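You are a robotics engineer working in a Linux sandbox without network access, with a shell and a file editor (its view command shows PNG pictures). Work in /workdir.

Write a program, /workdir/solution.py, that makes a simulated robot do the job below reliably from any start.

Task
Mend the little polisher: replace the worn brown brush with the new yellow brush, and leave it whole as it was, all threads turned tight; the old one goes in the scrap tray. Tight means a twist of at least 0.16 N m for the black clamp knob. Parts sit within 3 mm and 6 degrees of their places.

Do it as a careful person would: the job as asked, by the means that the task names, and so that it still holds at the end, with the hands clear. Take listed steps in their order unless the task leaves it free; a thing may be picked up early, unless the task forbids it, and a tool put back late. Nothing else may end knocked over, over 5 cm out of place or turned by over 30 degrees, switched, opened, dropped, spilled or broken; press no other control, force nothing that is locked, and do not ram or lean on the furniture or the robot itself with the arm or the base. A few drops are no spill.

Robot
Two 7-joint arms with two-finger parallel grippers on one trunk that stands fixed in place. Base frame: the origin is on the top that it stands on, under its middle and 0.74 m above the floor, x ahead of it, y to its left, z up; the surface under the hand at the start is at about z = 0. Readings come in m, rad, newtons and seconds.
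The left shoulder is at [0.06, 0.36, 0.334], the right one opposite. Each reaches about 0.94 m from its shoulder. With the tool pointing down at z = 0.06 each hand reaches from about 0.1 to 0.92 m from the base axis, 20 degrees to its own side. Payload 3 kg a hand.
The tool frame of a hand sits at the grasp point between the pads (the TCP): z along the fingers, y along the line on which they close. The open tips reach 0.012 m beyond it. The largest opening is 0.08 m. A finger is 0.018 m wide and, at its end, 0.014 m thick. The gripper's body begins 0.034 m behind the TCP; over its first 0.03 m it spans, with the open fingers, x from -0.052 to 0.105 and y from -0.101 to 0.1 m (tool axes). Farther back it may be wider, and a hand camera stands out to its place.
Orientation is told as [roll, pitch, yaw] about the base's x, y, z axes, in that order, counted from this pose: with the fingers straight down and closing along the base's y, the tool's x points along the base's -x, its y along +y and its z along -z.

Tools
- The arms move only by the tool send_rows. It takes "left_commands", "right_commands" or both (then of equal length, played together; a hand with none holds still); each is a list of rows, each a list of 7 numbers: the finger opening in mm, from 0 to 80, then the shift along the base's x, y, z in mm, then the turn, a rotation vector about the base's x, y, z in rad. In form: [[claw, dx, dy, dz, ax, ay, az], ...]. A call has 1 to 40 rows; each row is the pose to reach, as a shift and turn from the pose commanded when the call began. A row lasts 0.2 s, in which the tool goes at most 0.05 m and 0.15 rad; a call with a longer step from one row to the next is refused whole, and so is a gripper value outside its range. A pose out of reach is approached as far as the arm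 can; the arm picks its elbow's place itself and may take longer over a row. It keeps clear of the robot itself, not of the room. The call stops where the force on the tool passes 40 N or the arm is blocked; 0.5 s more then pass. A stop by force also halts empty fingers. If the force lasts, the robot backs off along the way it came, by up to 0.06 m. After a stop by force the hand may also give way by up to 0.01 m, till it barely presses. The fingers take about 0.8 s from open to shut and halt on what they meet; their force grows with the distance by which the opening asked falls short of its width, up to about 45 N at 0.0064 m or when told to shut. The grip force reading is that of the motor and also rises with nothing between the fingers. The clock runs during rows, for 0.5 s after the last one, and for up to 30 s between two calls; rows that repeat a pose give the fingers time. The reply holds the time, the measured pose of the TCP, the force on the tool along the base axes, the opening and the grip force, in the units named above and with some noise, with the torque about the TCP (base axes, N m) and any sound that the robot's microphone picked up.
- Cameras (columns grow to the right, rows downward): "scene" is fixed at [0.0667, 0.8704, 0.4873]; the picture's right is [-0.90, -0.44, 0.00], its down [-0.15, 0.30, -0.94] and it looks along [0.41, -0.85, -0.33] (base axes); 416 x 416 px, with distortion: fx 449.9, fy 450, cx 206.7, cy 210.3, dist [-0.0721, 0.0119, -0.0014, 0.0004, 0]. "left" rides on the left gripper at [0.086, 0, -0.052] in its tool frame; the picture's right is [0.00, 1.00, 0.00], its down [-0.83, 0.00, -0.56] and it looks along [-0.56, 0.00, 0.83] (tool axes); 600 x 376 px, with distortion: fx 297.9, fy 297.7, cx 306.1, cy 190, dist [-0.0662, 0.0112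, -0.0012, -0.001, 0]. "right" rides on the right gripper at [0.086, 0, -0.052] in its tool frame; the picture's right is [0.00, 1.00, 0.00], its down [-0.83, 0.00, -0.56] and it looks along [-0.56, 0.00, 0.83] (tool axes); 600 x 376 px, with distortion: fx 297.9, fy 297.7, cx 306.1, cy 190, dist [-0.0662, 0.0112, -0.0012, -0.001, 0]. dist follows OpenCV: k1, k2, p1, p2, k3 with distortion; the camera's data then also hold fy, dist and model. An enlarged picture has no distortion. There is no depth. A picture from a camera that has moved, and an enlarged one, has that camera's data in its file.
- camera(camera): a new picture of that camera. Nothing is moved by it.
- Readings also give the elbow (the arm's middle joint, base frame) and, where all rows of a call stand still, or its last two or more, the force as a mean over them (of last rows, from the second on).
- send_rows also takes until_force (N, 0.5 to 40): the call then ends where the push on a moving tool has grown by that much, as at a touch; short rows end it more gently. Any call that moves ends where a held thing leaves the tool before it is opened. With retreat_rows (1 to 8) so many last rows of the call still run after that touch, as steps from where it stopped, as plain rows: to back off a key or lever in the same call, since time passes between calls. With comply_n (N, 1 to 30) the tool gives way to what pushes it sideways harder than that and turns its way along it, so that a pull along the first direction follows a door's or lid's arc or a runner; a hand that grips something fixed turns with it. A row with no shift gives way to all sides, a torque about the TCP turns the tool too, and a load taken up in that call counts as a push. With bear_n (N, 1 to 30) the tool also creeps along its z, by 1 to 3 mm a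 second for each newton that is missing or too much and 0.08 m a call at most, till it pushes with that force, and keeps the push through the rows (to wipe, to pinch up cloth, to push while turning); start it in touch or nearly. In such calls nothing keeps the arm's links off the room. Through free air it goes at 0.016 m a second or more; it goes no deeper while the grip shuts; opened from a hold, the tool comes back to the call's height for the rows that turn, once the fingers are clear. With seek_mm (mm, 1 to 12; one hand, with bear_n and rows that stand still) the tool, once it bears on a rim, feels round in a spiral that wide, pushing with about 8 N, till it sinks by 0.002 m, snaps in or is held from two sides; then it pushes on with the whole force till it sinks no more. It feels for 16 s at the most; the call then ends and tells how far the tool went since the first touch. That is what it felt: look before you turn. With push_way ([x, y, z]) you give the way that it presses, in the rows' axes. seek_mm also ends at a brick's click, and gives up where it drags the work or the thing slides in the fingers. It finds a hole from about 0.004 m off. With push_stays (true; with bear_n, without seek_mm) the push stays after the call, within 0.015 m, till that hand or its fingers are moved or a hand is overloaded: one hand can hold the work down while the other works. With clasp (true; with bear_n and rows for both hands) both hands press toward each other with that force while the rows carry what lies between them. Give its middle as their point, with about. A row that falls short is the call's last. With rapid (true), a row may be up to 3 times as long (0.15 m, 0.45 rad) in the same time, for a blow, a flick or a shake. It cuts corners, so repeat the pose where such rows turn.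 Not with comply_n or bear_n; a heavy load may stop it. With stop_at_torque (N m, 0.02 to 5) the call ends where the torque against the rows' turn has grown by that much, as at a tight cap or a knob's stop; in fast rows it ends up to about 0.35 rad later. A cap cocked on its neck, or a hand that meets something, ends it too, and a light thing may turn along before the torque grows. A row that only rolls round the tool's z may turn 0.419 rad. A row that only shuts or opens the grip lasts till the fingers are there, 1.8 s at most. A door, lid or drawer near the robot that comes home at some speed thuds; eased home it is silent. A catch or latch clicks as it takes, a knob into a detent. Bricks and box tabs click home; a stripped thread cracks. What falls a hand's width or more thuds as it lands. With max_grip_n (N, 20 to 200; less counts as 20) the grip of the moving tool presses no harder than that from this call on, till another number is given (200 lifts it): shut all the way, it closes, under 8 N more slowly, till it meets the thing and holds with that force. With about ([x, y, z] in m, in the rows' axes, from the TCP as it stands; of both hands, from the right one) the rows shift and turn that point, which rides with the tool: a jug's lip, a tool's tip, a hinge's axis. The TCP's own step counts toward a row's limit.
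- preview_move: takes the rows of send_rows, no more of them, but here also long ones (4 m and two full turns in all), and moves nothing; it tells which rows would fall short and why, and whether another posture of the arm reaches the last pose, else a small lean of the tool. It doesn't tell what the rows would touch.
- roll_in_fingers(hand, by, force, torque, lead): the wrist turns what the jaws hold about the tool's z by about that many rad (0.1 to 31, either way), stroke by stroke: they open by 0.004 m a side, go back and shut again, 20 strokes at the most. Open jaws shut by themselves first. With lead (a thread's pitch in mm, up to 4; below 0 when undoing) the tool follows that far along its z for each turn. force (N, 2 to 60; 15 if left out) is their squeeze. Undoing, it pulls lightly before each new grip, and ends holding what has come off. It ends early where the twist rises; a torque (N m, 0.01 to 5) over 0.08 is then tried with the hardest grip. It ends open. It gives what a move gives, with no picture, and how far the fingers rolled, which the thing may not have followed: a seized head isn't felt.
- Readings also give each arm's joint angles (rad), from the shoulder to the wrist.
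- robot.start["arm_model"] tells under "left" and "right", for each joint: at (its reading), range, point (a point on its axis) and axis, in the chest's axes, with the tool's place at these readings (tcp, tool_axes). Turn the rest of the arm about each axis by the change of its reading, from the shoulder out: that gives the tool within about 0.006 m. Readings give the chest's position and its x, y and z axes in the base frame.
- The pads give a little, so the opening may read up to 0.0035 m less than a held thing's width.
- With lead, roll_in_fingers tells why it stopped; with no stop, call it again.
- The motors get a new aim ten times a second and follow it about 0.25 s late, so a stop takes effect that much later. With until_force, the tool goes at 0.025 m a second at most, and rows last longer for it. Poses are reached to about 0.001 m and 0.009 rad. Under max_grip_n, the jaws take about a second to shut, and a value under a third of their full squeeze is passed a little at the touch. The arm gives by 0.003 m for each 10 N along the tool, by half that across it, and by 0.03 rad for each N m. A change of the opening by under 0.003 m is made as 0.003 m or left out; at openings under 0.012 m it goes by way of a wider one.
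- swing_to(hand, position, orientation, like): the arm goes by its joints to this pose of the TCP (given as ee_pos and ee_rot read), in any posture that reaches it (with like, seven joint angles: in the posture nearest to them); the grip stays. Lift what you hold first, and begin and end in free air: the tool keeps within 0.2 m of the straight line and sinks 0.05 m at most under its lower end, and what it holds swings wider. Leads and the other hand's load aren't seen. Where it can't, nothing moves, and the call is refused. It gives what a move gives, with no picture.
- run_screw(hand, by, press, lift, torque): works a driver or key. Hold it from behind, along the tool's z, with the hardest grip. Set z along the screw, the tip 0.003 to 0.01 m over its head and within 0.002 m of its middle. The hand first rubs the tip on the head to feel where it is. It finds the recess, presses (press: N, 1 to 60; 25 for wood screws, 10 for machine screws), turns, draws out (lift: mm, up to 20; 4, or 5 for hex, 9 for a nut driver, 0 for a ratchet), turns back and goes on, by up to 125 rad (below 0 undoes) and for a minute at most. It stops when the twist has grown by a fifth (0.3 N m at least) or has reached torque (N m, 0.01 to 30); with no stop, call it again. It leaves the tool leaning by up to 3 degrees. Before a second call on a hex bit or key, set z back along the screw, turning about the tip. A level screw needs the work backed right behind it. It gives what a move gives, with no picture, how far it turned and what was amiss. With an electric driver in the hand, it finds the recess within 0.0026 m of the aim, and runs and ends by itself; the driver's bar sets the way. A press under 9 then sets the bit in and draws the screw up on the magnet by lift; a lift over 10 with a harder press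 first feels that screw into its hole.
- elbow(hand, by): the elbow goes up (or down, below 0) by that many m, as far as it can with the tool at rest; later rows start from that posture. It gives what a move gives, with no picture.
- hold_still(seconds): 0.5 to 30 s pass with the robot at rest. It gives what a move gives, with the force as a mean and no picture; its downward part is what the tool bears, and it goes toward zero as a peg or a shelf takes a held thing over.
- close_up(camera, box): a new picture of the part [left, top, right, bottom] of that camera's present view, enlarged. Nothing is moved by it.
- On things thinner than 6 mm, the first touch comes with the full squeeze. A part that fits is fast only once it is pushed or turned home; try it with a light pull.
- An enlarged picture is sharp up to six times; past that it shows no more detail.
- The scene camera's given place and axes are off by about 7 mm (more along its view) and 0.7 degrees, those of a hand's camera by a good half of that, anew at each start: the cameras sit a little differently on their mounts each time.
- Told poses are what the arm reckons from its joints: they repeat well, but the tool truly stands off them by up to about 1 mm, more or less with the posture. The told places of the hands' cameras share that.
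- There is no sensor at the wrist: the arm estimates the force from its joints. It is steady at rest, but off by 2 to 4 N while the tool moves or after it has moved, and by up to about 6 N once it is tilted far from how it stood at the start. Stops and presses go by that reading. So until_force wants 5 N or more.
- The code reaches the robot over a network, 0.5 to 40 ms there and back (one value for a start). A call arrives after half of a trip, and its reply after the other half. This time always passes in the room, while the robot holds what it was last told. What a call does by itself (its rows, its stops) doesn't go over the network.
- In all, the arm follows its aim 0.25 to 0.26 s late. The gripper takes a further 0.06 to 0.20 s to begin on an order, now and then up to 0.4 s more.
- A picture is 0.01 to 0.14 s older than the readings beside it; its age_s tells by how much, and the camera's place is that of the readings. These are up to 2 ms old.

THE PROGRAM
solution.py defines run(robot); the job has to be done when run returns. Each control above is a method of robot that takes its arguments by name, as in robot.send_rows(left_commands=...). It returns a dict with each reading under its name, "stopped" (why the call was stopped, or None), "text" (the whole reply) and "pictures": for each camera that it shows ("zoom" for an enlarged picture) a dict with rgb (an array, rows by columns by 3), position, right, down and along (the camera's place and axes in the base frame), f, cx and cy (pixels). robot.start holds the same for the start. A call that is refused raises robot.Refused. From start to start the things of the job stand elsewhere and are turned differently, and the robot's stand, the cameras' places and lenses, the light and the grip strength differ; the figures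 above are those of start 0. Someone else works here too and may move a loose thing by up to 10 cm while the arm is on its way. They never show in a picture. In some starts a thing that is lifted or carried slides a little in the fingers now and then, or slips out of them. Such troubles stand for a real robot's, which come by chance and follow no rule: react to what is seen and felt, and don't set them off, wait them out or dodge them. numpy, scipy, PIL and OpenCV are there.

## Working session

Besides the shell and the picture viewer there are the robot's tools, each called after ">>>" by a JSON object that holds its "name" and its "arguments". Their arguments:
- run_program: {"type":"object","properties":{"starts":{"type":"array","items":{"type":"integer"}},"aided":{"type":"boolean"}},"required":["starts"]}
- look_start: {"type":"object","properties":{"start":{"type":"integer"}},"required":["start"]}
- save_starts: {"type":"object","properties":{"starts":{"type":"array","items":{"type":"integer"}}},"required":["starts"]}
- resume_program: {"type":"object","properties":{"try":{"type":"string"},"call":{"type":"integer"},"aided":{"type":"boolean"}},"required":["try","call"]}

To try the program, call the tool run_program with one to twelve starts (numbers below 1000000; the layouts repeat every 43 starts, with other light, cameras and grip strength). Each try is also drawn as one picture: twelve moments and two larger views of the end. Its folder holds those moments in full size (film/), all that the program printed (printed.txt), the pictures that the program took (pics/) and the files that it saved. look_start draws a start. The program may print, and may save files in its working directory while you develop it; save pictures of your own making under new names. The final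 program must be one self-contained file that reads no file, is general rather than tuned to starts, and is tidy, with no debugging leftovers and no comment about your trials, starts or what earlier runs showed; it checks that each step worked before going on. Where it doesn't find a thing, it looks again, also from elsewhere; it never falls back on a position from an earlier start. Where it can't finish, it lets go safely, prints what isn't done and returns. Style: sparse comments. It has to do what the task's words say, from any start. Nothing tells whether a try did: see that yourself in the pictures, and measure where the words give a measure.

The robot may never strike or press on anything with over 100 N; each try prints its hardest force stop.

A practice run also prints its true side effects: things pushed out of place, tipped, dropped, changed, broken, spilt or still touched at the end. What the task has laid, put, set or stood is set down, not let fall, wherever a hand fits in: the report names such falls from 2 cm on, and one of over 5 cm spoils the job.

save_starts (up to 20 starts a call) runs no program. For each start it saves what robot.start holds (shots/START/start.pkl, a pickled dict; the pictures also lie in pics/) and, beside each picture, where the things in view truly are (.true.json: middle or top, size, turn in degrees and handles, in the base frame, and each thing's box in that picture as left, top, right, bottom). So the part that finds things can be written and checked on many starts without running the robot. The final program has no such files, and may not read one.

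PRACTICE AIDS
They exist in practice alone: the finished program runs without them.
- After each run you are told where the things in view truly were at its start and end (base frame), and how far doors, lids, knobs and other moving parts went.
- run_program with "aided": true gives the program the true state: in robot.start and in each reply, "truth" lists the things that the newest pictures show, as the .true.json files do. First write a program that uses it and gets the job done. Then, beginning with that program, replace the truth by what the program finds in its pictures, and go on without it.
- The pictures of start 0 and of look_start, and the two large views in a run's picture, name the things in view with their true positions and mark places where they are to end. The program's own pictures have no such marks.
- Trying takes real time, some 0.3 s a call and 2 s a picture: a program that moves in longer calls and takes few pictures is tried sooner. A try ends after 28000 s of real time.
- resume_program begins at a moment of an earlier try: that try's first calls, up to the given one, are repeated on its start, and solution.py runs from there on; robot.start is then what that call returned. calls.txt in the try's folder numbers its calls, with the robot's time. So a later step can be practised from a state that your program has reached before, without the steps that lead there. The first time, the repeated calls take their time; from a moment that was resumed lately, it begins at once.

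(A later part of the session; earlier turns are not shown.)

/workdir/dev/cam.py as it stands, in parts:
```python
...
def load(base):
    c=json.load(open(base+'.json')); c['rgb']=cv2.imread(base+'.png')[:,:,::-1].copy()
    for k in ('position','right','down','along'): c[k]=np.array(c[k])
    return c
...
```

```bash
cd /workdir; ls; ls dev runs; cat dev/a_head.py; cat dev/b_kin.py
```

```text
dev
pics
runs
shots
solution.py
start0
tab.py
dev:
a_head.py
b_kin.py
cam.py
e1.py
e2.py
e3.py
e4.py
e5.py
e6.py
e7.py
e8.py
exp_lib.py
kin.py
lib.py
model0.py
mont.py
t1.py

runs:
002_start1
005_start0
006_start0
007_start0
008_start0
009_start0
010_start0
011_start0
012_start0
012_start10
012_start25
012_start3
012_start33
012_start37
012_start38
012_start4
012_start42
012_start6
"""Replace the worn brush of the little polisher."""
from collections import namedtuple

import cv2
import numpy as np
from scipy import ndimage, optimize
from scipy.spatial.transform import Rotation as Rot

UP = np.array([0.0, 0.0, 1.0])
TOOL_DOWN = np.diag([-1.0, 1.0, -1.0])
# At this lean the spindle passes between the palm and the hand's camera.
LEAN = np.pi / 4
TRAVEL = 0.24
SPINDLE_TOP = 0.170

# A rounded box that stands on the table.
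Solid = namedtuple('Solid', 'x y yaw half_x half_y round top')

# Balls round the gripper and the wrist: x, y, z in the tool frame, and the radius.
HAND_BALLS = np.array(
    [[0, y, -0.004, 0.013] for y in (-0.04, 0.04)]
    + [[0, y, z, 0.024] for y in (-0.082, -0.04, 0, 0.04, 0.082) for z in (-0.056, -0.088)]
    + [[0.094, 0, -0.066, 0.026], [-0.041, 0, -0.055, 0.02], [-0.041, 0, -0.075, 0.02]]
    + [[0, 0, z, 0.052] for z in (-0.14, -0.19, -0.24)])


class Trouble(Exception):
    """A step that can't be finished."""


def wrap(angle):
    return (angle + np.pi) % (2 * np.pi) - np.pi


def heading(yaw):
    return np.array([np.cos(yaw), np.sin(yaw), 0.0])


def at(xy, z):
    return np.array([xy[0], xy[1], z])


def stance(yaw, lean=0.0):
    """Tool axes with the wrist leaning toward yaw and the camera on top."""
    angles = np.stack(np.broadcast_arrays(0.0, lean, yaw), -1)
    return Rot.from_euler('xyz', angles).as_matrix() @ TOOL_DOWN


def post(xy, radius, top):
    return Solid(xy[0], xy[1], 0.0, 0.0, 0.0, radius, top)


def distance(solids, points):
    """Distance of points from the nearest solid."""
    nearest = np.full(points.shape[:-1], 1.0)
    for s in solids:
        dx, dy = points[..., 0] - s.x, points[..., 1] - s.y
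        u = np.abs(dx * np.cos(s.yaw) + dy * np.sin(s.yaw)) - s.half_x
        v = np.abs(dy * np.cos(s.yaw) - dx * np.sin(s.yaw)) - s.half_y
        side = np.hypot(np.maximum(u, 0), np.maximum(v, 0)) + np.minimum(np.maximum(u, v), 0) - s.round
        above = points[..., 2] - s.top
        outside = np.hypot(np.maximum(side, 0), np.maximum(above, 0))
        nearest = np.minimum(nearest, outside + np.minimum(np.maximum(side, above), 0))
    return nearest


class Chain:
    """Kinematics of one arm, for many postures at once."""

    def __init__(self, model, chest):
        self.zero = np.array(model['at'])
        self.low, self.high = np.array(model['range']).T
        self.point = np.array(model['point']) + chest
        self.axis = np.array(model['axis'])
        self.axis /= np.linalg.norm(self.axis, axis=1)[:, None]
        self.tcp = np.array(model['tcp']) + chest
        self.tool = Rot.from_matrix(np.array(model['tool_axes']).T).as_matrix()
        self.shoulder = self.point[0]
        self.mirror = np.sign(self.axis[0, 2])

    def forward(self, q):
        R = np.tile(np.eye(3), (len(q), 1, 1))
        t = np.zeros((len(q), 3))
        points, axes = [], []
        for j in range(7):
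            points.append(R @ self.point[j] + t)
            axes.append(R @ self.axis[j])
            R = R @ Rot.from_rotvec(np.outer(q[:, j] - self.zero[j], self.axis[j])).as_matrix()
            t = points[-1] - R @ self.point[j]
        return R @ self.tcp + t, R @ self.tool, np.stack(points, 1), np.stack(axes, 1)

    def inverse(self, p, R):
        """Postures with the elbow straight up, and how far each stays from the joints' limits."""
        out = p - 0.21 * R[:, :, 2] - self.shoulder
        bearing = np.arctan2(out[:, 1], out[:, 0])
        yaw = np.arctan2(-R[:, 0, 1], R[:, 1, 1])
        middle = (self.low[6] + self.high[6]) / 2
        q = np.tile([0, 0, 0, 2.1, 0, 1.1, 0], (len(p), 1))
        q[:, 0] = self.mirror * bearing
        q[:, 6] = middle + wrap(self.mirror * (bearing - yaw) - middle)
        free = [0, 1, 3, 4, 5, 6]
        for _ in range(20):
            tcp, tool, points, axes = self.forward(q)
            miss = np.c_[p - tcp, 0.3 * Rot.from_matrix(R @ tool.transpose(0, 2, 1)).as_rotvec()]
            J = np.concatenate([np.cross(axes, tcp[:, None] - points), 0.3 * axes], 2)[:, free]
            step = np.linalg.solve(J @ J.transpose(0, 2, 1) + 1e-4 * np.eye(6), J @ miss[..., None])[..., 0]
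            q[:, free] += step / np.maximum(1, np.abs(step).max(1) / 0.4)[:, None]
            q = np.clip(q, self.low, self.high)
        slack = np.minimum(q - self.low, self.high - q).min(1)
        slack = np.minimum(slack, 0.4 * (q[:, 3] - 0.6))
        return q, np.where(np.linalg.norm(miss, axis=1) < 0.002, slack, -1.0)

    def balls(self, q):
        """Centres and radii of balls that cover the hand, the wrist and the forearm."""
        tcp, tool, points, _ = self.forward(q)
        hand = tcp[:, None] + HAND_BALLS[:, :3] @ tool.transpose(0, 2, 1)
        shares = np.linspace(0, 1, 6)[:, None]
        arm = points[:, 4:5] * (1 - shares) + points[:, 3:4] * shares
        return np.concatenate([hand, arm], 1), np.r_[HAND_BALLS[:, 3], np.full(6, 0.08)]
```

```bash
cd /workdir; cat dev/exp_lib.py; cat dev/cam.py; cat dev/mont.py; cat dev/e8.py; cat tab.py
```

```text
import pickle
class Hand:
    def __init__(self, robot, name, state):
        self.robot, self.name, self.state = robot, name, state
        self.chain = Chain(robot.start['arm_model'][name], np.array(robot.start['chest position'])) if 'arm_model' in robot.start else Chain(pickle.loads(MODEL)[name], np.array(robot.start['chest position']))
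        self.opening = min(80.0, 1000*state[name+'_width'])
    def reading(self, key): return np.array(self.state[f'{self.name}_{key}'], float)
    pos = property(lambda self: self.reading('ee_pos'))
    rot = property(lambda self: Rot.from_euler('xyz', self.reading('ee_rot')).as_matrix() @ TOOL_DOWN)
    def call(self, tool, **kw):
        reply = getattr(self.robot, tool)(**kw)
        self.state.update(reply)
        return reply
    def send(self, rows, **kw):
        self.opening = rows[-1][0]
        return self.call('send_rows', **{self.name+'_commands': np.array(rows, float).tolist()}, **kw)
    def glide(self, p=None, R=None, opening=None, step=0.04, rest=0, **kw):
        shift = np.zeros(3) if p is None else p - self.pos
        turn = np.zeros(3) if R is None else Rot.from_matrix(R @ self.rot.T).as_rotvec()
        n = int(np.clip(np.ceil(max(np.linalg.norm(shift)/step, np.linalg.norm(turn)/0.12)), 1, 40-rest))
        g = self.opening if opening is None else opening
        return self.send([[g, *(1000*shift*min(k/n,1)), *(turn*min(k/n,1))] for k in range(1, n+1+rest)], **kw)
    def swing(self, p, R):
        q, slack = self.chain.inverse(p[None], R[None])
        print('swing', np.round(q[0],2), slack)
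        return self.call('swing_to', hand=self.name, position=p.tolist(), orientation=Rot.from_matrix(R@TOOL_DOWN).as_euler('xyz').tolist(), like=q[0].tolist())
    def show(s, tag=''):
        st = s.state; h = s.name
        print(tag, 't=%.1f' % st['time_s'], 'p', st[h+'_ee_pos'], 'r', st[h+'_ee_rot'], 'F', st[h+'_wrist_force'], 'M', st[h+'_moment'], 'w', st[h+'_width'], 'gf', st[h+'_grasp_force'], 'stop', st.get('stopped'), 'q', st[h+'_joint angles'])
    def look(s, box=None):
        s.call('camera', camera=s.name)
        if box: s.call('close_up', camera=s.name, box=box)
def truth(state, name):
    for t in state['truth']:
        if t['name'] == name: return t
import json, numpy as np, cv2
def load(base):
    c=json.load(open(base+'.json')); c['rgb']=cv2.imread(base+'.png')[:,:,::-1].copy()
    for k in ('position','right','down','along'): c[k]=np.array(c[k])
    return c
def axes(c): return np.array([c['right'],c['down'],c['along']])
def proj(c,P):
    q=(np.asarray(P,float)-c['position'])@axes(c).T
    x=q[...,0]/q[...,2]; y=q[...,1]/q[...,2]
    if 'dist' in c:
        k1,k2,p1,p2,k3=c['dist']; r2=x*x+y*y; g=1+k1*r2+k2*r2*r2+k3*r2**3
        x,y=x*g+2*p1*x*y+p2*(r2+2*x*x), y*g+p1*(r2+2*y*y)+2*p2*x*y
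    return np.stack([c['cx']+c['f']*x,c['cy']+c.get('fy',c['f'])*y],-1)
def ray(c,uv):
    uv=np.asarray(uv,float).reshape(-1,1,2)
    K=np.array([[c['f'],0,c['cx']],[0,c.get('fy',c['f']),c['cy']],[0,0,1]])
    n=cv2.undistortPoints(uv,K,np.array(c.get('dist',[0,0,0,0,0]),float)).reshape(-1,2)
    return np.c_[n,np.ones(len(n))]@axes(c)
def plane_view(c,o,u,v,ur,vr,res):
    U,V=np.meshgrid(np.arange(ur[0],ur[1],res),np.arange(vr[1],vr[0],-res))
    P=np.array(o)+U[...,None]*np.array(u)+V[...,None]*np.array(v)
    m=proj(c,P).astype(np.float32)
    return cv2.remap(c['rgb'],m[...,0],m[...,1],cv2.INTER_CUBIC)
def grid(im,ur,vr,res,step=0.01):
    im=im.copy()
    for u in np.arange(np.ceil(ur[0]/step)*step,ur[1],step):
        x=int(round((u-ur[0])/res)); im[::4,min(x,im.shape[1]-1)]=(0,255,255); cv2.putText(im,'%d'%round(u*1000),(x+2,12),0,0.4,(0,255,255),1)
    for v in np.arange(np.ceil(vr[0]/step)*step,vr[1],step):
        y=int(round((vr[1]-v)/res)); im[min(y,im.shape[0]-1),::4]=(0,255,255); cv2.putText(im,'%d'%round(v*1000),(2,y-2),0,0.4,(0,255,255),1)
    return im
def save(p,im): cv2.imwrite(p,im[:,:,::-1])
import sys
from PIL import Image
out=sys.argv[1]; cols=int(sys.argv[2]); fs=sys.argv[3:]
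ims=[Image.open(f).convert('RGB') for f in fs]
w=max(i.size[0] for i in ims); h=max(i.size[1] for i in ims)
rows=(len(ims)+cols-1)//cols
W=Image.new('RGB',(w*cols,h*rows))
for i,im in enumerate(ims): W.paste(im,((i%cols)*w,(i//cols)*h))
W.save(out)
def run(robot):
    st = dict(robot.start)
    H = {h: Hand(robot, h, st) for h in ('left', 'right')}
    log = []
    def shot(hand, tag, box=None):
        r = hand.call('camera', camera=hand.name) if box is None else hand.call('close_up', camera=hand.name, box=box)
        pic = list(r['pictures'].values())[0]
        log.append(dict(tag=tag, hand=hand.name, pos=hand.pos, rot=hand.rot, pic=pic, truth=st['truth'], q=hand.reading('joint angles')))
    def rest(hand):
        side = np.sign(hand.chain.shoulder[1])
        hand.swing(hand.chain.shoulder*[1,1,0] + 0.26*heading(0.8*side) + 0.42*UP, stance(0.8*side, LEAN))
    for hand in H.values():
        rest(hand); hand.show('rest'); shot(hand, 'rest')
    for hand in H.values():
        side = np.sign(hand.chain.shoulder[1])
        hand.swing(np.array([0.42, 0.18*side, 0.45]), stance(0, 0.6)); hand.show('survey'); shot(hand, 'survey')
        P = np.array(truth(st, 'little polisher')['centre'][:2])
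        d = P - hand.chain.shoulder[:2]
        yaws = np.arctan2(d[1], d[0]) + np.arange(-2.4, 2.41, 0.2)
        q, slack = hand.chain.inverse(np.tile(at(P, 0.22), (len(yaws), 1)), stance(yaws, LEAN))
        ok = yaws[(slack > 0.15) & (np.abs(wrap(yaws)) < 1.9)]
        y0 = ok[np.argmin(np.abs(ok - ok.mean()))]
        print(hand.name, np.linalg.norm(d), ok, y0)
        lo, hi = max(ok.min(), y0-0.8), min(ok.max(), y0+0.8)
        for yaw, lean, back, sidew, z in ((y0, LEAN, 0.06, 0, 0.34), (lo, LEAN, 0.04, 0.05, 0.23), (y0, LEAN, 0, 0, 0.21), (y0, 0.35, 0.02, 0.0, 0.23), (hi, LEAN, 0.04, -0.05, 0.23)):
            p = at(P, z) + back*heading(yaw) + sidew*heading(yaw+np.pi/2)
            try: hand.swing(p, stance(yaw, lean))
            except robot.Refused as e:
                print('refused', e); continue
            hand.show('cal'); shot(hand, 'cal')
        hand.glide(at(hand.pos, 0.36))
        rest(hand)
    pickle.dump(log, open('log.pkl', 'wb'))
import json,pickle,glob,numpy as np
names={}
for i in list(range(45))+[86]:
    T={}
    for c in ['scene','left','right']:
        for t in json.load(open(f'shots/{i}/pics/000_{c}.true.json'))['things']:
            T[t['name']]=t
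    s=pickle.load(open(f'shots/{i}/start.pkl','rb'))
    def g(n):
        if n not in T: return '-'.center(24)
        t=T[n]; p=t.get('centre',t.get('top')); return '%6.3f %6.3f %5.3f %4.0f'%(*p,t['yaw'])
    print(i,'P',g('little polisher'),'| Y',g('new yellow brush'),'| T',g('scrap tray'),'| L',g('polisher leaflet'),'|',np.round(s['left_ee_pos'],2),np.round(s['right_ee_pos'],2))
    for n,t in T.items(): names.setdefault(n,[]).append((i,t))
for n,l in names.items():
    print(n,len(l),set((tuple(t['size']),tuple(t.get('foot_top_z',[]))) for i,t in l))
```

```bash
cd /workdir; ls runs/012_start0 runs/012_start0/pics; python3 dev/mont.py /tmp/m.png 3 $(ls runs/012_start0/pics/*.png | grep -v scene | head -15); python3 tab.py | head -46
```

```text
runs/012_start0:
calls.txt
film
film.png
log.pkl
pics
printed.txt
solution.py

runs/012_start0/pics:
000_left.json
000_left.png
000_right.json
000_right.png
000_scene.json
000_scene.png
002_left.json
002_left.png
004_right.json
004_right.png
007_left.json
007_left.png
009_left.json
009_left.png
011_left.json
011_left.png
013_left.json
013_left.png
016_left.json
016_left.png
018_left.json
018_left.png
023_right.json
023_right.png
025_right.json
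025_right.png
028_right.json
028_right.png
030_right.json
030_right.png
032_right.json
032_right.png
034_right.json
034_right.png
0 P  0.256 -0.017 0.085  -57 | Y            -             | T  0.260  0.235 0.004  -90 | L  0.554  0.036 0.133  -91 | [0.55 0.33 0.45] [ 0.56 -0.11  0.4 ]
1 P  0.204 -0.173 0.085  -75 | Y  0.362 -0.414 0.015   19 | T  0.260  0.135 0.004  -90 | L  0.605 -0.138 0.133  -99 | [ 0.48 -0.07  0.37] [ 0.41 -0.51  0.41]
2 P  0.254 -0.068 0.085  -93 | Y  0.390 -0.260 0.015  115 | T  0.260  0.135 0.004  -90 | L  0.592 -0.202 0.133  -82 | [0.54 0.22 0.44] [ 0.54 -0.26  0.42]
3 P  0.142 -0.166 0.085 -115 | Y  0.356 -0.241 0.015   16 | T  0.260  0.035 0.004  -90 | L  0.585 -0.090 0.133 -104 | [ 0.41 -0.05  0.46] [ 0.34 -0.38  0.37]
4 P  0.216  0.141 0.085  -95 | Y  0.116 -0.090 0.015   73 | T  0.260  0.335 0.004  -90 | L  0.572  0.036 0.133 -105 | [0.34 0.47 0.46] [0.48 0.05 0.37]
5 P  0.314  0.006 0.085  -45 | Y            -             | T  0.260  0.235 0.004  -90 | L  0.629  0.063 0.133  -82 | [0.53 0.39 0.46] [ 0.59 -0.14  0.36]
6 P  0.224 -0.098 0.085  -89 | Y  0.196 -0.321 0.015   80 | T  0.260  0.135 0.004  -90 | L  0.519 -0.207 0.133 -100 | [0.48 0.08 0.43] [ 0.49 -0.39  0.42]
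7 P  0.201  0.105 0.085  -43 | Y  0.221 -0.154 0.015 -163 | T  0.260  0.335 0.011  -90 | L  0.613  0.057 0.133  -86 | [0.39 0.46 0.38] [0.48 0.06 0.37]
8 P  0.200 -0.130 0.085  -33 | Y  0.263 -0.318 0.015  157 | T  0.260  0.135 0.004  -90 | L  0.544  0.023 0.133  -97 | [ 0.6  -0.    0.36] [ 0.41 -0.43  0.38]
9 P  0.330 -0.022 0.085 -156 | Y  0.281 -0.275 0.015  156 | T  0.260  0.235 0.004  -90 | L  0.602  0.050 0.133  -86 | [0.57 0.31 0.4 ] [ 0.55 -0.12  0.4 ]
10 P  0.322 -0.202 0.085  -91 | Y  0.181 -0.456 0.015  -84 | T  0.260  0.035 0.004  -90 | L  0.630 -0.064 0.133  -88 | [ 0.48 -0.07  0.43] [ 0.42 -0.45  0.41]
11 P  0.201  0.123 0.085  -60 | Y  0.132 -0.087 0.015  -30 | T  0.260  0.335 0.011  -90 | L  0.518  0.080 0.133 -105 | [0.41 0.48 0.37] [0.48 0.09 0.44]
12 P  0.254 -0.068 0.085  -98 | Y  0.204 -0.302 0.015   -2 | T  0.260  0.135 0.004  -90 | L  0.524 -0.012 0.133  -99 | [0.62 0.25 0.46] [ 0.5  -0.27  0.44]
13 P  0.207 -0.116 0.085 -113 | Y  0.446 -0.187 0.015 -166 | T            -             | L  0.639 -0.106 0.133  -90 | [0.41 0.04 0.46] [ 0.54 -0.38  0.38]
14 P  0.300 -0.092 0.085 -124 | Y            -             | T  0.210  0.135 0.004  -90 | L  0.556 -0.130 0.133  -89 | [0.53 0.14 0.46] [ 0.44 -0.34  0.46]
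15 P  0.332  0.001 0.085  -84 | Y  0.112 -0.144 0.015  176 | T  0.260  0.235 0.011  -90 | L  0.575  0.082 0.133 -105 | [0.49 0.26 0.36] [ 0.62 -0.22  0.42]
16 P  0.249 -0.143 0.085  -85 | Y  0.233 -0.359 0.015   33 | T  0.260  0.135 0.004  -90 | L  0.593 -0.088 0.133  -83 | [0.48 0.04 0.44] [ 0.39 -0.38  0.4 ]
17 P  0.218 -0.116 0.085  -50 | Y  0.335 -0.314 0.015   59 | T  0.260  0.135 0.004  -90 | L  0.522  0.017 0.133  -84 | [0.48 0.04 0.41] [ 0.5  -0.41  0.41]
18 P  0.237 -0.153 0.085 -130 | Y  0.271 -0.361 0.015   84 | T  0.260  0.085 0.004  -90 | L  0.595 -0.017 0.133  -92 | [ 0.41 -0.04  0.46] [ 0.39 -0.49  0.38]
19 P  0.273 -0.072 0.085 -131 | Y  0.320 -0.293 0.015  -33 | T  0.260  0.235 0.004  -90 | L  0.571 -0.063 0.133  -88 | [0.52 0.15 0.43] [ 0.64 -0.25  0.42]
20 P  0.145 -0.157 0.085 -103 | Y  0.285 -0.359 0.015  146 | T  0.210  0.085 0.004  -90 | L  0.517 -0.095 0.133  -91 | [ 0.53 -0.04  0.4 ] [ 0.41 -0.46  0.38]
21 P  0.176 -0.078 0.085  -68 | Y  0.303 -0.303 0.015   81 | T  0.260  0.135 0.004  -90 | L  0.515 -0.224 0.133  -80 | [0.53 0.1  0.45] [ 0.51 -0.35  0.38]
22 P  0.222 -0.203 0.085 -140 | Y            -             | T  0.260  0.035 0.004  -90 | L  0.611 -0.216 0.133  -80 | [ 0.51 -0.1   0.43] [ 0.4  -0.43  0.39]
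23 P  0.262 -0.227 0.085  -88 | Y  0.364 -0.415 0.015   17 | T  0.260  0.035 0.004  -90 | L  0.615 -0.163 0.133  -92 | [ 0.48 -0.09  0.45] [ 0.43 -0.51  0.36]
24 P  0.312 -0.116 0.085 -101 | Y  0.225 -0.331 0.015  104 | T  0.260  0.135 0.004  -90 | L  0.562 -0.063 0.133 -107 | [0.55 0.13 0.43] [ 0.45 -0.29  0.4 ]
25 P  0.352 -0.203 0.085  -49 | Y  0.228 -0.479 0.015 -109 | T  0.260  0.035 0.004  -90 | L  0.619 -0.225 0.133  -79 | [ 0.48 -0.05  0.39] [ 0.37 -0.38  0.43]
26 P  0.319 -0.042 0.085  -90 | Y  0.315 -0.321 0.015   -3 | T  0.210  0.185 0.004  -90 | L  0.574 -0.090 0.133  -99 | [0.64 0.24 0.42] [ 0.57 -0.29  0.38]
27 P  0.292 -0.065 0.085 -138 | Y  0.281 -0.296 0.015  -28 | T  0.260  0.235 0.004  -90 | L  0.574  0.081 0.133 -109 | [0.55 0.22 0.44] [ 0.63 -0.28  0.4 ]
28 P  0.278  0.139 0.085  -46 | Y  0.272 -0.052 0.015  152 | T  0.260  0.335 0.004  -90 | L  0.590  0.108 0.133  -88 | [0.44 0.45 0.45] [0.56 0.06 0.35]
29 P  0.211 -0.056 0.085  -32 | Y  0.188 -0.236 0.015  -68 | T  0.260  0.235 0.004  -90 | L  0.538 -0.038 0.133  -70 | [0.64 0.26 0.46] [ 0.52 -0.19  0.4 ]
30 P  0.276 -0.144 0.085 -110 | Y  0.236 -0.392 0.015   -6 | T  0.260  0.135 0.004  -90 | L  0.593 -0.117 0.133  -97 | [0.48 0.06 0.4 ] [ 0.44 -0.36  0.46]
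31 P  0.281 -0.153 0.085  177 | Y  0.343 -0.318 0.015  166 | T  0.260  0.135 0.004  -90 | L  0.589 -0.189 0.133  -72 | [0.56 0.02 0.41] [ 0.43 -0.32  0.41]
32 P  0.354 -0.099 0.085  -42 | Y  0.162 -0.206 0.015  -21 | T  0.260  0.135 0.004  -90 | L  0.606 -0.067 0.133  -81 | [0.57 0.14 0.37] [ 0.54 -0.36  0.45]
33 P  0.316  0.192 0.085  -75 | Y  0.183 -0.064 0.015  -73 | T  0.260  0.435 0.011  -90 | L  0.632  0.129 0.133  -86 | [0.39 0.52 0.39] [0.59 0.03 0.42]
34 P  0.177  0.085 0.085 -128 | Y  0.277 -0.154 0.015  113 | T  0.260  0.335 0.004  -90 | L  0.490  0.155 0.133 -106 | [0.41 0.53 0.41] [0.53 0.01 0.43]
35 P  0.357 -0.074 0.085 -126 | Y  0.332 -0.329 0.015  -61 | T  0.260  0.135 0.004  -90 | L  0.641 -0.140 0.133  -91 | [0.64 0.25 0.37] [ 0.58 -0.39  0.44]
36 P  0.267 -0.107 0.085  -81 | Y  0.228 -0.318 0.015   37 | T  0.260  0.185 0.004  -90 | L  0.625 -0.078 0.133  -99 | [0.64 0.2  0.36] [ 0.48 -0.26  0.43]
37 P  0.213 -0.215 0.085 -146 | Y            -             | T  0.160  0.035 0.004  -90 | L  0.486 -0.246 0.133  -89 | [ 0.48 -0.08  0.45] [ 0.42 -0.56  0.44]
38 P  0.371 -0.100 0.085 -118 | Y  0.153 -0.125 0.015  -65 | T  0.260  0.135 0.004  -90 | L            -             | [0.64 0.22 0.46] [ 0.5  -0.37  0.36]
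39 P  0.316  0.022 0.085  -44 | Y  0.329 -0.221 0.015   66 | T  0.260  0.235 0.004  -90 | L  0.553 -0.057 0.133  -91 | [0.44 0.36 0.41] [ 0.48 -0.07  0.36]
40 P  0.344 -0.070 0.085  -83 | Y            -             | T  0.260  0.135 0.004  -90 | L  0.581 -0.225 0.133  -85 | [0.55 0.24 0.42] [ 0.53 -0.24  0.45]
41 P  0.217 -0.128 0.085 -154 | Y  0.291 -0.312 0.015    8 | T  0.260  0.135 0.004  -90 | L  0.628 -0.020 0.133 -101 | [ 0.55 -0.01  0.38] [ 0.39 -0.39  0.43]
42 P  0.224 -0.081 0.085 -109 | Y  0.061 -0.200 0.015 -167 | T  0.260  0.135 0.004  -90 | L  0.634 -0.110 0.133  -92 | [0.66 0.22 0.44] [ 0.56 -0.31  0.45]
43 P  0.256 -0.017 0.085  -57 | Y  0.070 -0.185 0.015   70 | T  0.260  0.235 0.011  -90 | L  0.554  0.036 0.133  -91 | [0.47 0.29 0.37] [ 0.56 -0.1   0.36]
44 P  0.204 -0.173 0.085  -75 | Y  0.362 -0.414 0.015   19 | T  0.260  0.135 0.004  -90 | L  0.605 -0.138 0.133  -99 | [ 0.62 -0.02  0.38] [ 0.43 -0.42  0.46]
86 P  0.256 -0.017 0.085  -57 | Y  0.070 -0.185 0.015   70 | T  0.260  0.235 0.011  -90 | L  0.554  0.036 0.133  -91 | [0.47 0.27 0.4 ] [ 0.49 -0.17  0.4 ]
```

View /tmp/m.png

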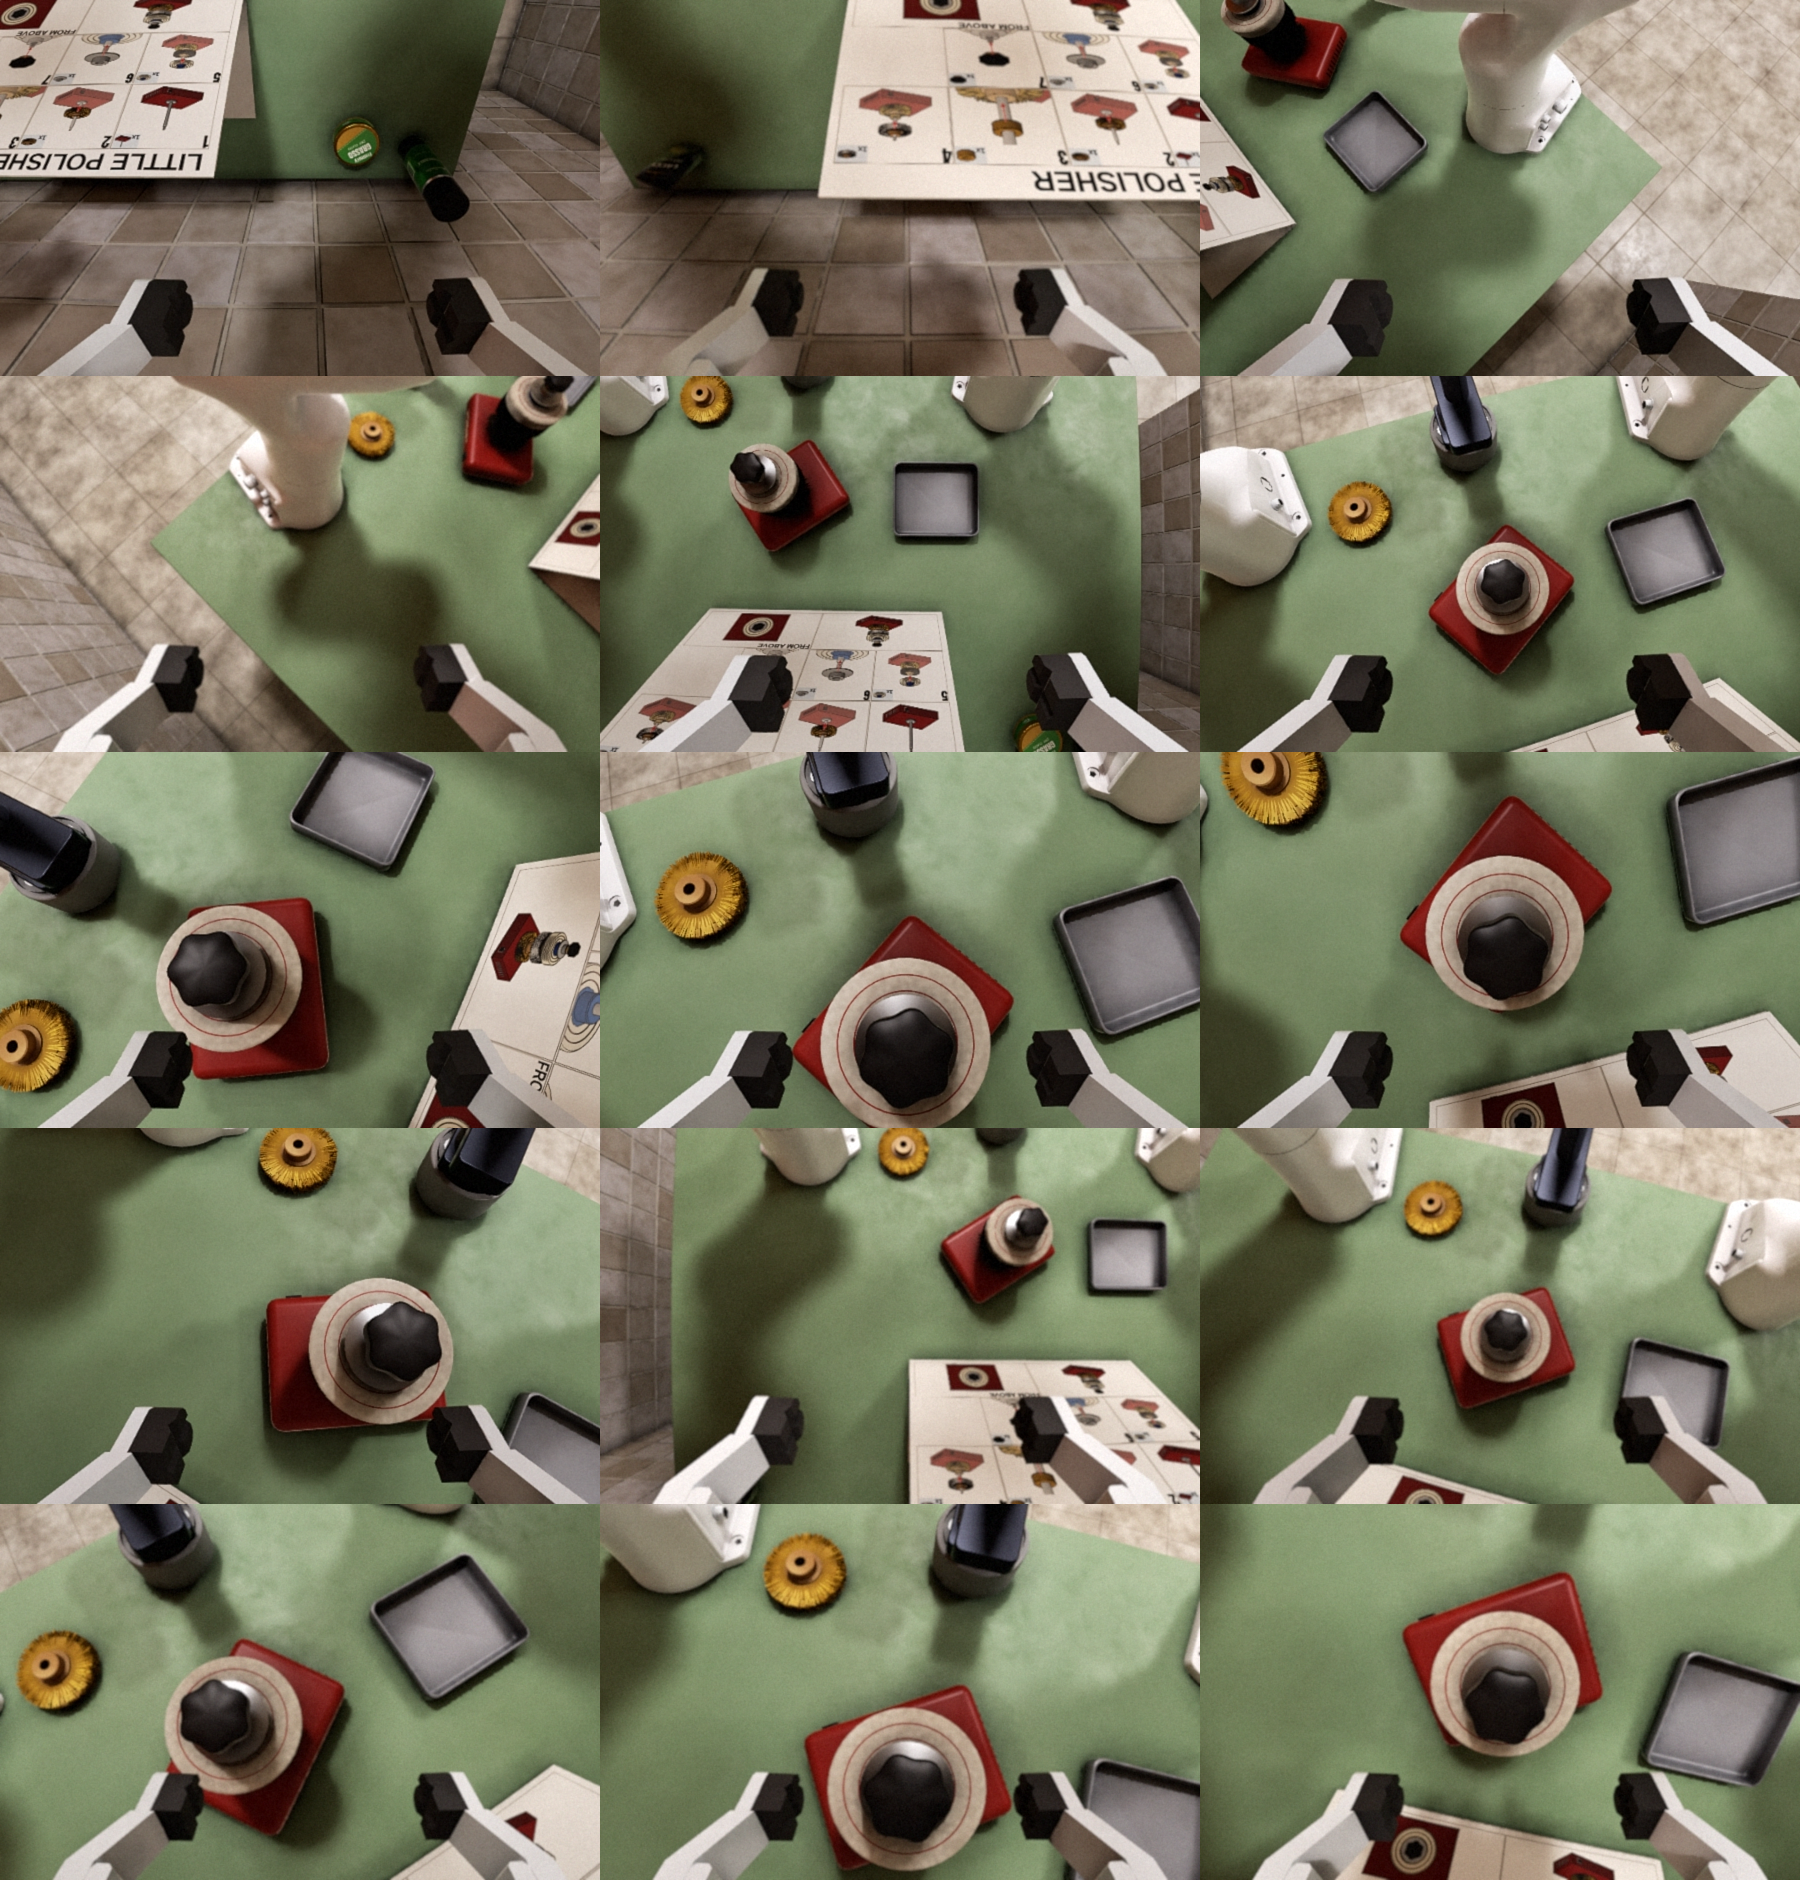

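```bash
cd /workdir; python3 tab.py | tail -n +47 | cut -c1-250; cat > /tmp/a.py <<'E'
import pickle,glob,numpy as np,cv2
rows=[]
for s in (0,3,4,6,10,25,33,37,38,42):
    log=pickle.load(open(f'runs/012_start{s}/log.pkl','rb'))
    sv=[l for l in log if l['tag']=='survey']
    rs=[l for l in log if l['tag']=='rest']
    rows.append(np.hstack([cv2.resize(l['pic']['rgb'],None,fx=.6,fy=.6,interpolation=cv2.INTER_AREA) for l in [rs[1],sv[1],sv[0],rs[0]]]))
    print(s,[ (l['tag'][0],l['hand'][0]) for l in log].__len__(), sv[0]['pic'].keys())
cv2.imwrite('/tmp/m.png',np.vstack(rows)[:,:,::-1])
E
python3 /tmp/a.py
```

```text
little polisher 46 {((0.17, 0.13, 0.17), (0.0, 0.17))}
black shine brush 46 {((0.094, 0.089, 0.029), (0.087, 0.116))}
cream buffing wheel 46 {((0.094, 0.089, 0.029), (0.116, 0.145))}
steel flange 46 {((0.052, 0.052, 0.013), (0.145, 0.158))}
black clamp knob 46 {((0.039, 0.039, 0.02), (0.159, 0.179))}
worn brown brush 44 {((0.094, 0.089, 0.029), (0.046, 0.075))}
scrap tray 45 {((0.144, 0.124), ()), ((0.15, 0.13, 0.022), (0.0, 0.022))}
polisher leaflet 45 {((0.42, 0.193, 0.265), (0.0, 0.265))}
waterproofing spray can 17 {((0.052, 0.051, 0.19), (0.0, 0.19))}
new yellow brush 40 {((0.094, 0.089, 0.029), (0.0, 0.029))}
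leather grease tin 9 {((0.08, 0.078, 0.036), (0.0, 0.036))}
shoelace box 10 {((0.045, 0.02, 0.1), (0.0, 0.1))}
0 14 dict_keys(['position', 'right', 'down', 'along', 'f', 'cx', 'cy', 'fy', 'dist', 'model', 'age_s', 'rgb'])
3 11 dict_keys(['position', 'right', 'down', 'along', 'f', 'cx', 'cy', 'fy', 'dist', 'model', 'age_s', 'rgb'])
4 14 dict_keys(['position', 'right', 'down', 'along', 'f', 'cx', 'cy', 'fy', 'dist', 'model', 'age_s', 'rgb'])
6 14 dict_keys(['position', 'right', 'down', 'along', 'f', 'cx', 'cy', 'fy', 'dist', 'model', 'age_s', 'rgb'])
10 14 dict_keys(['position', 'right', 'down', 'along', 'f', 'cx', 'cy', 'fy', 'dist', 'model', 'age_s', 'rgb'])
25 14 dict_keys(['position', 'right', 'down', 'along', 'f', 'cx', 'cy', 'fy', 'dist', 'model', 'age_s', 'rgb'])
33 13 dict_keys(['position', 'right', 'down', 'along', 'f', 'cx', 'cy', 'fy', 'dist', 'model', 'age_s', 'rgb'])
37 14 dict_keys(['position', 'right', 'down', 'along', 'f', 'cx', 'cy', 'fy', 'dist', 'model', 'age_s', 'rgb'])
38 14 dict_keys(['position', 'right', 'down', 'along', 'f', 'cx', 'cy', 'fy', 'dist', 'model', 'age_s', 'rgb'])
42 14 dict_keys(['position', 'right', 'down', 'along', 'f', 'cx', 'cy', 'fy', 'dist', 'model', 'age_s', 'rgb'])
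```

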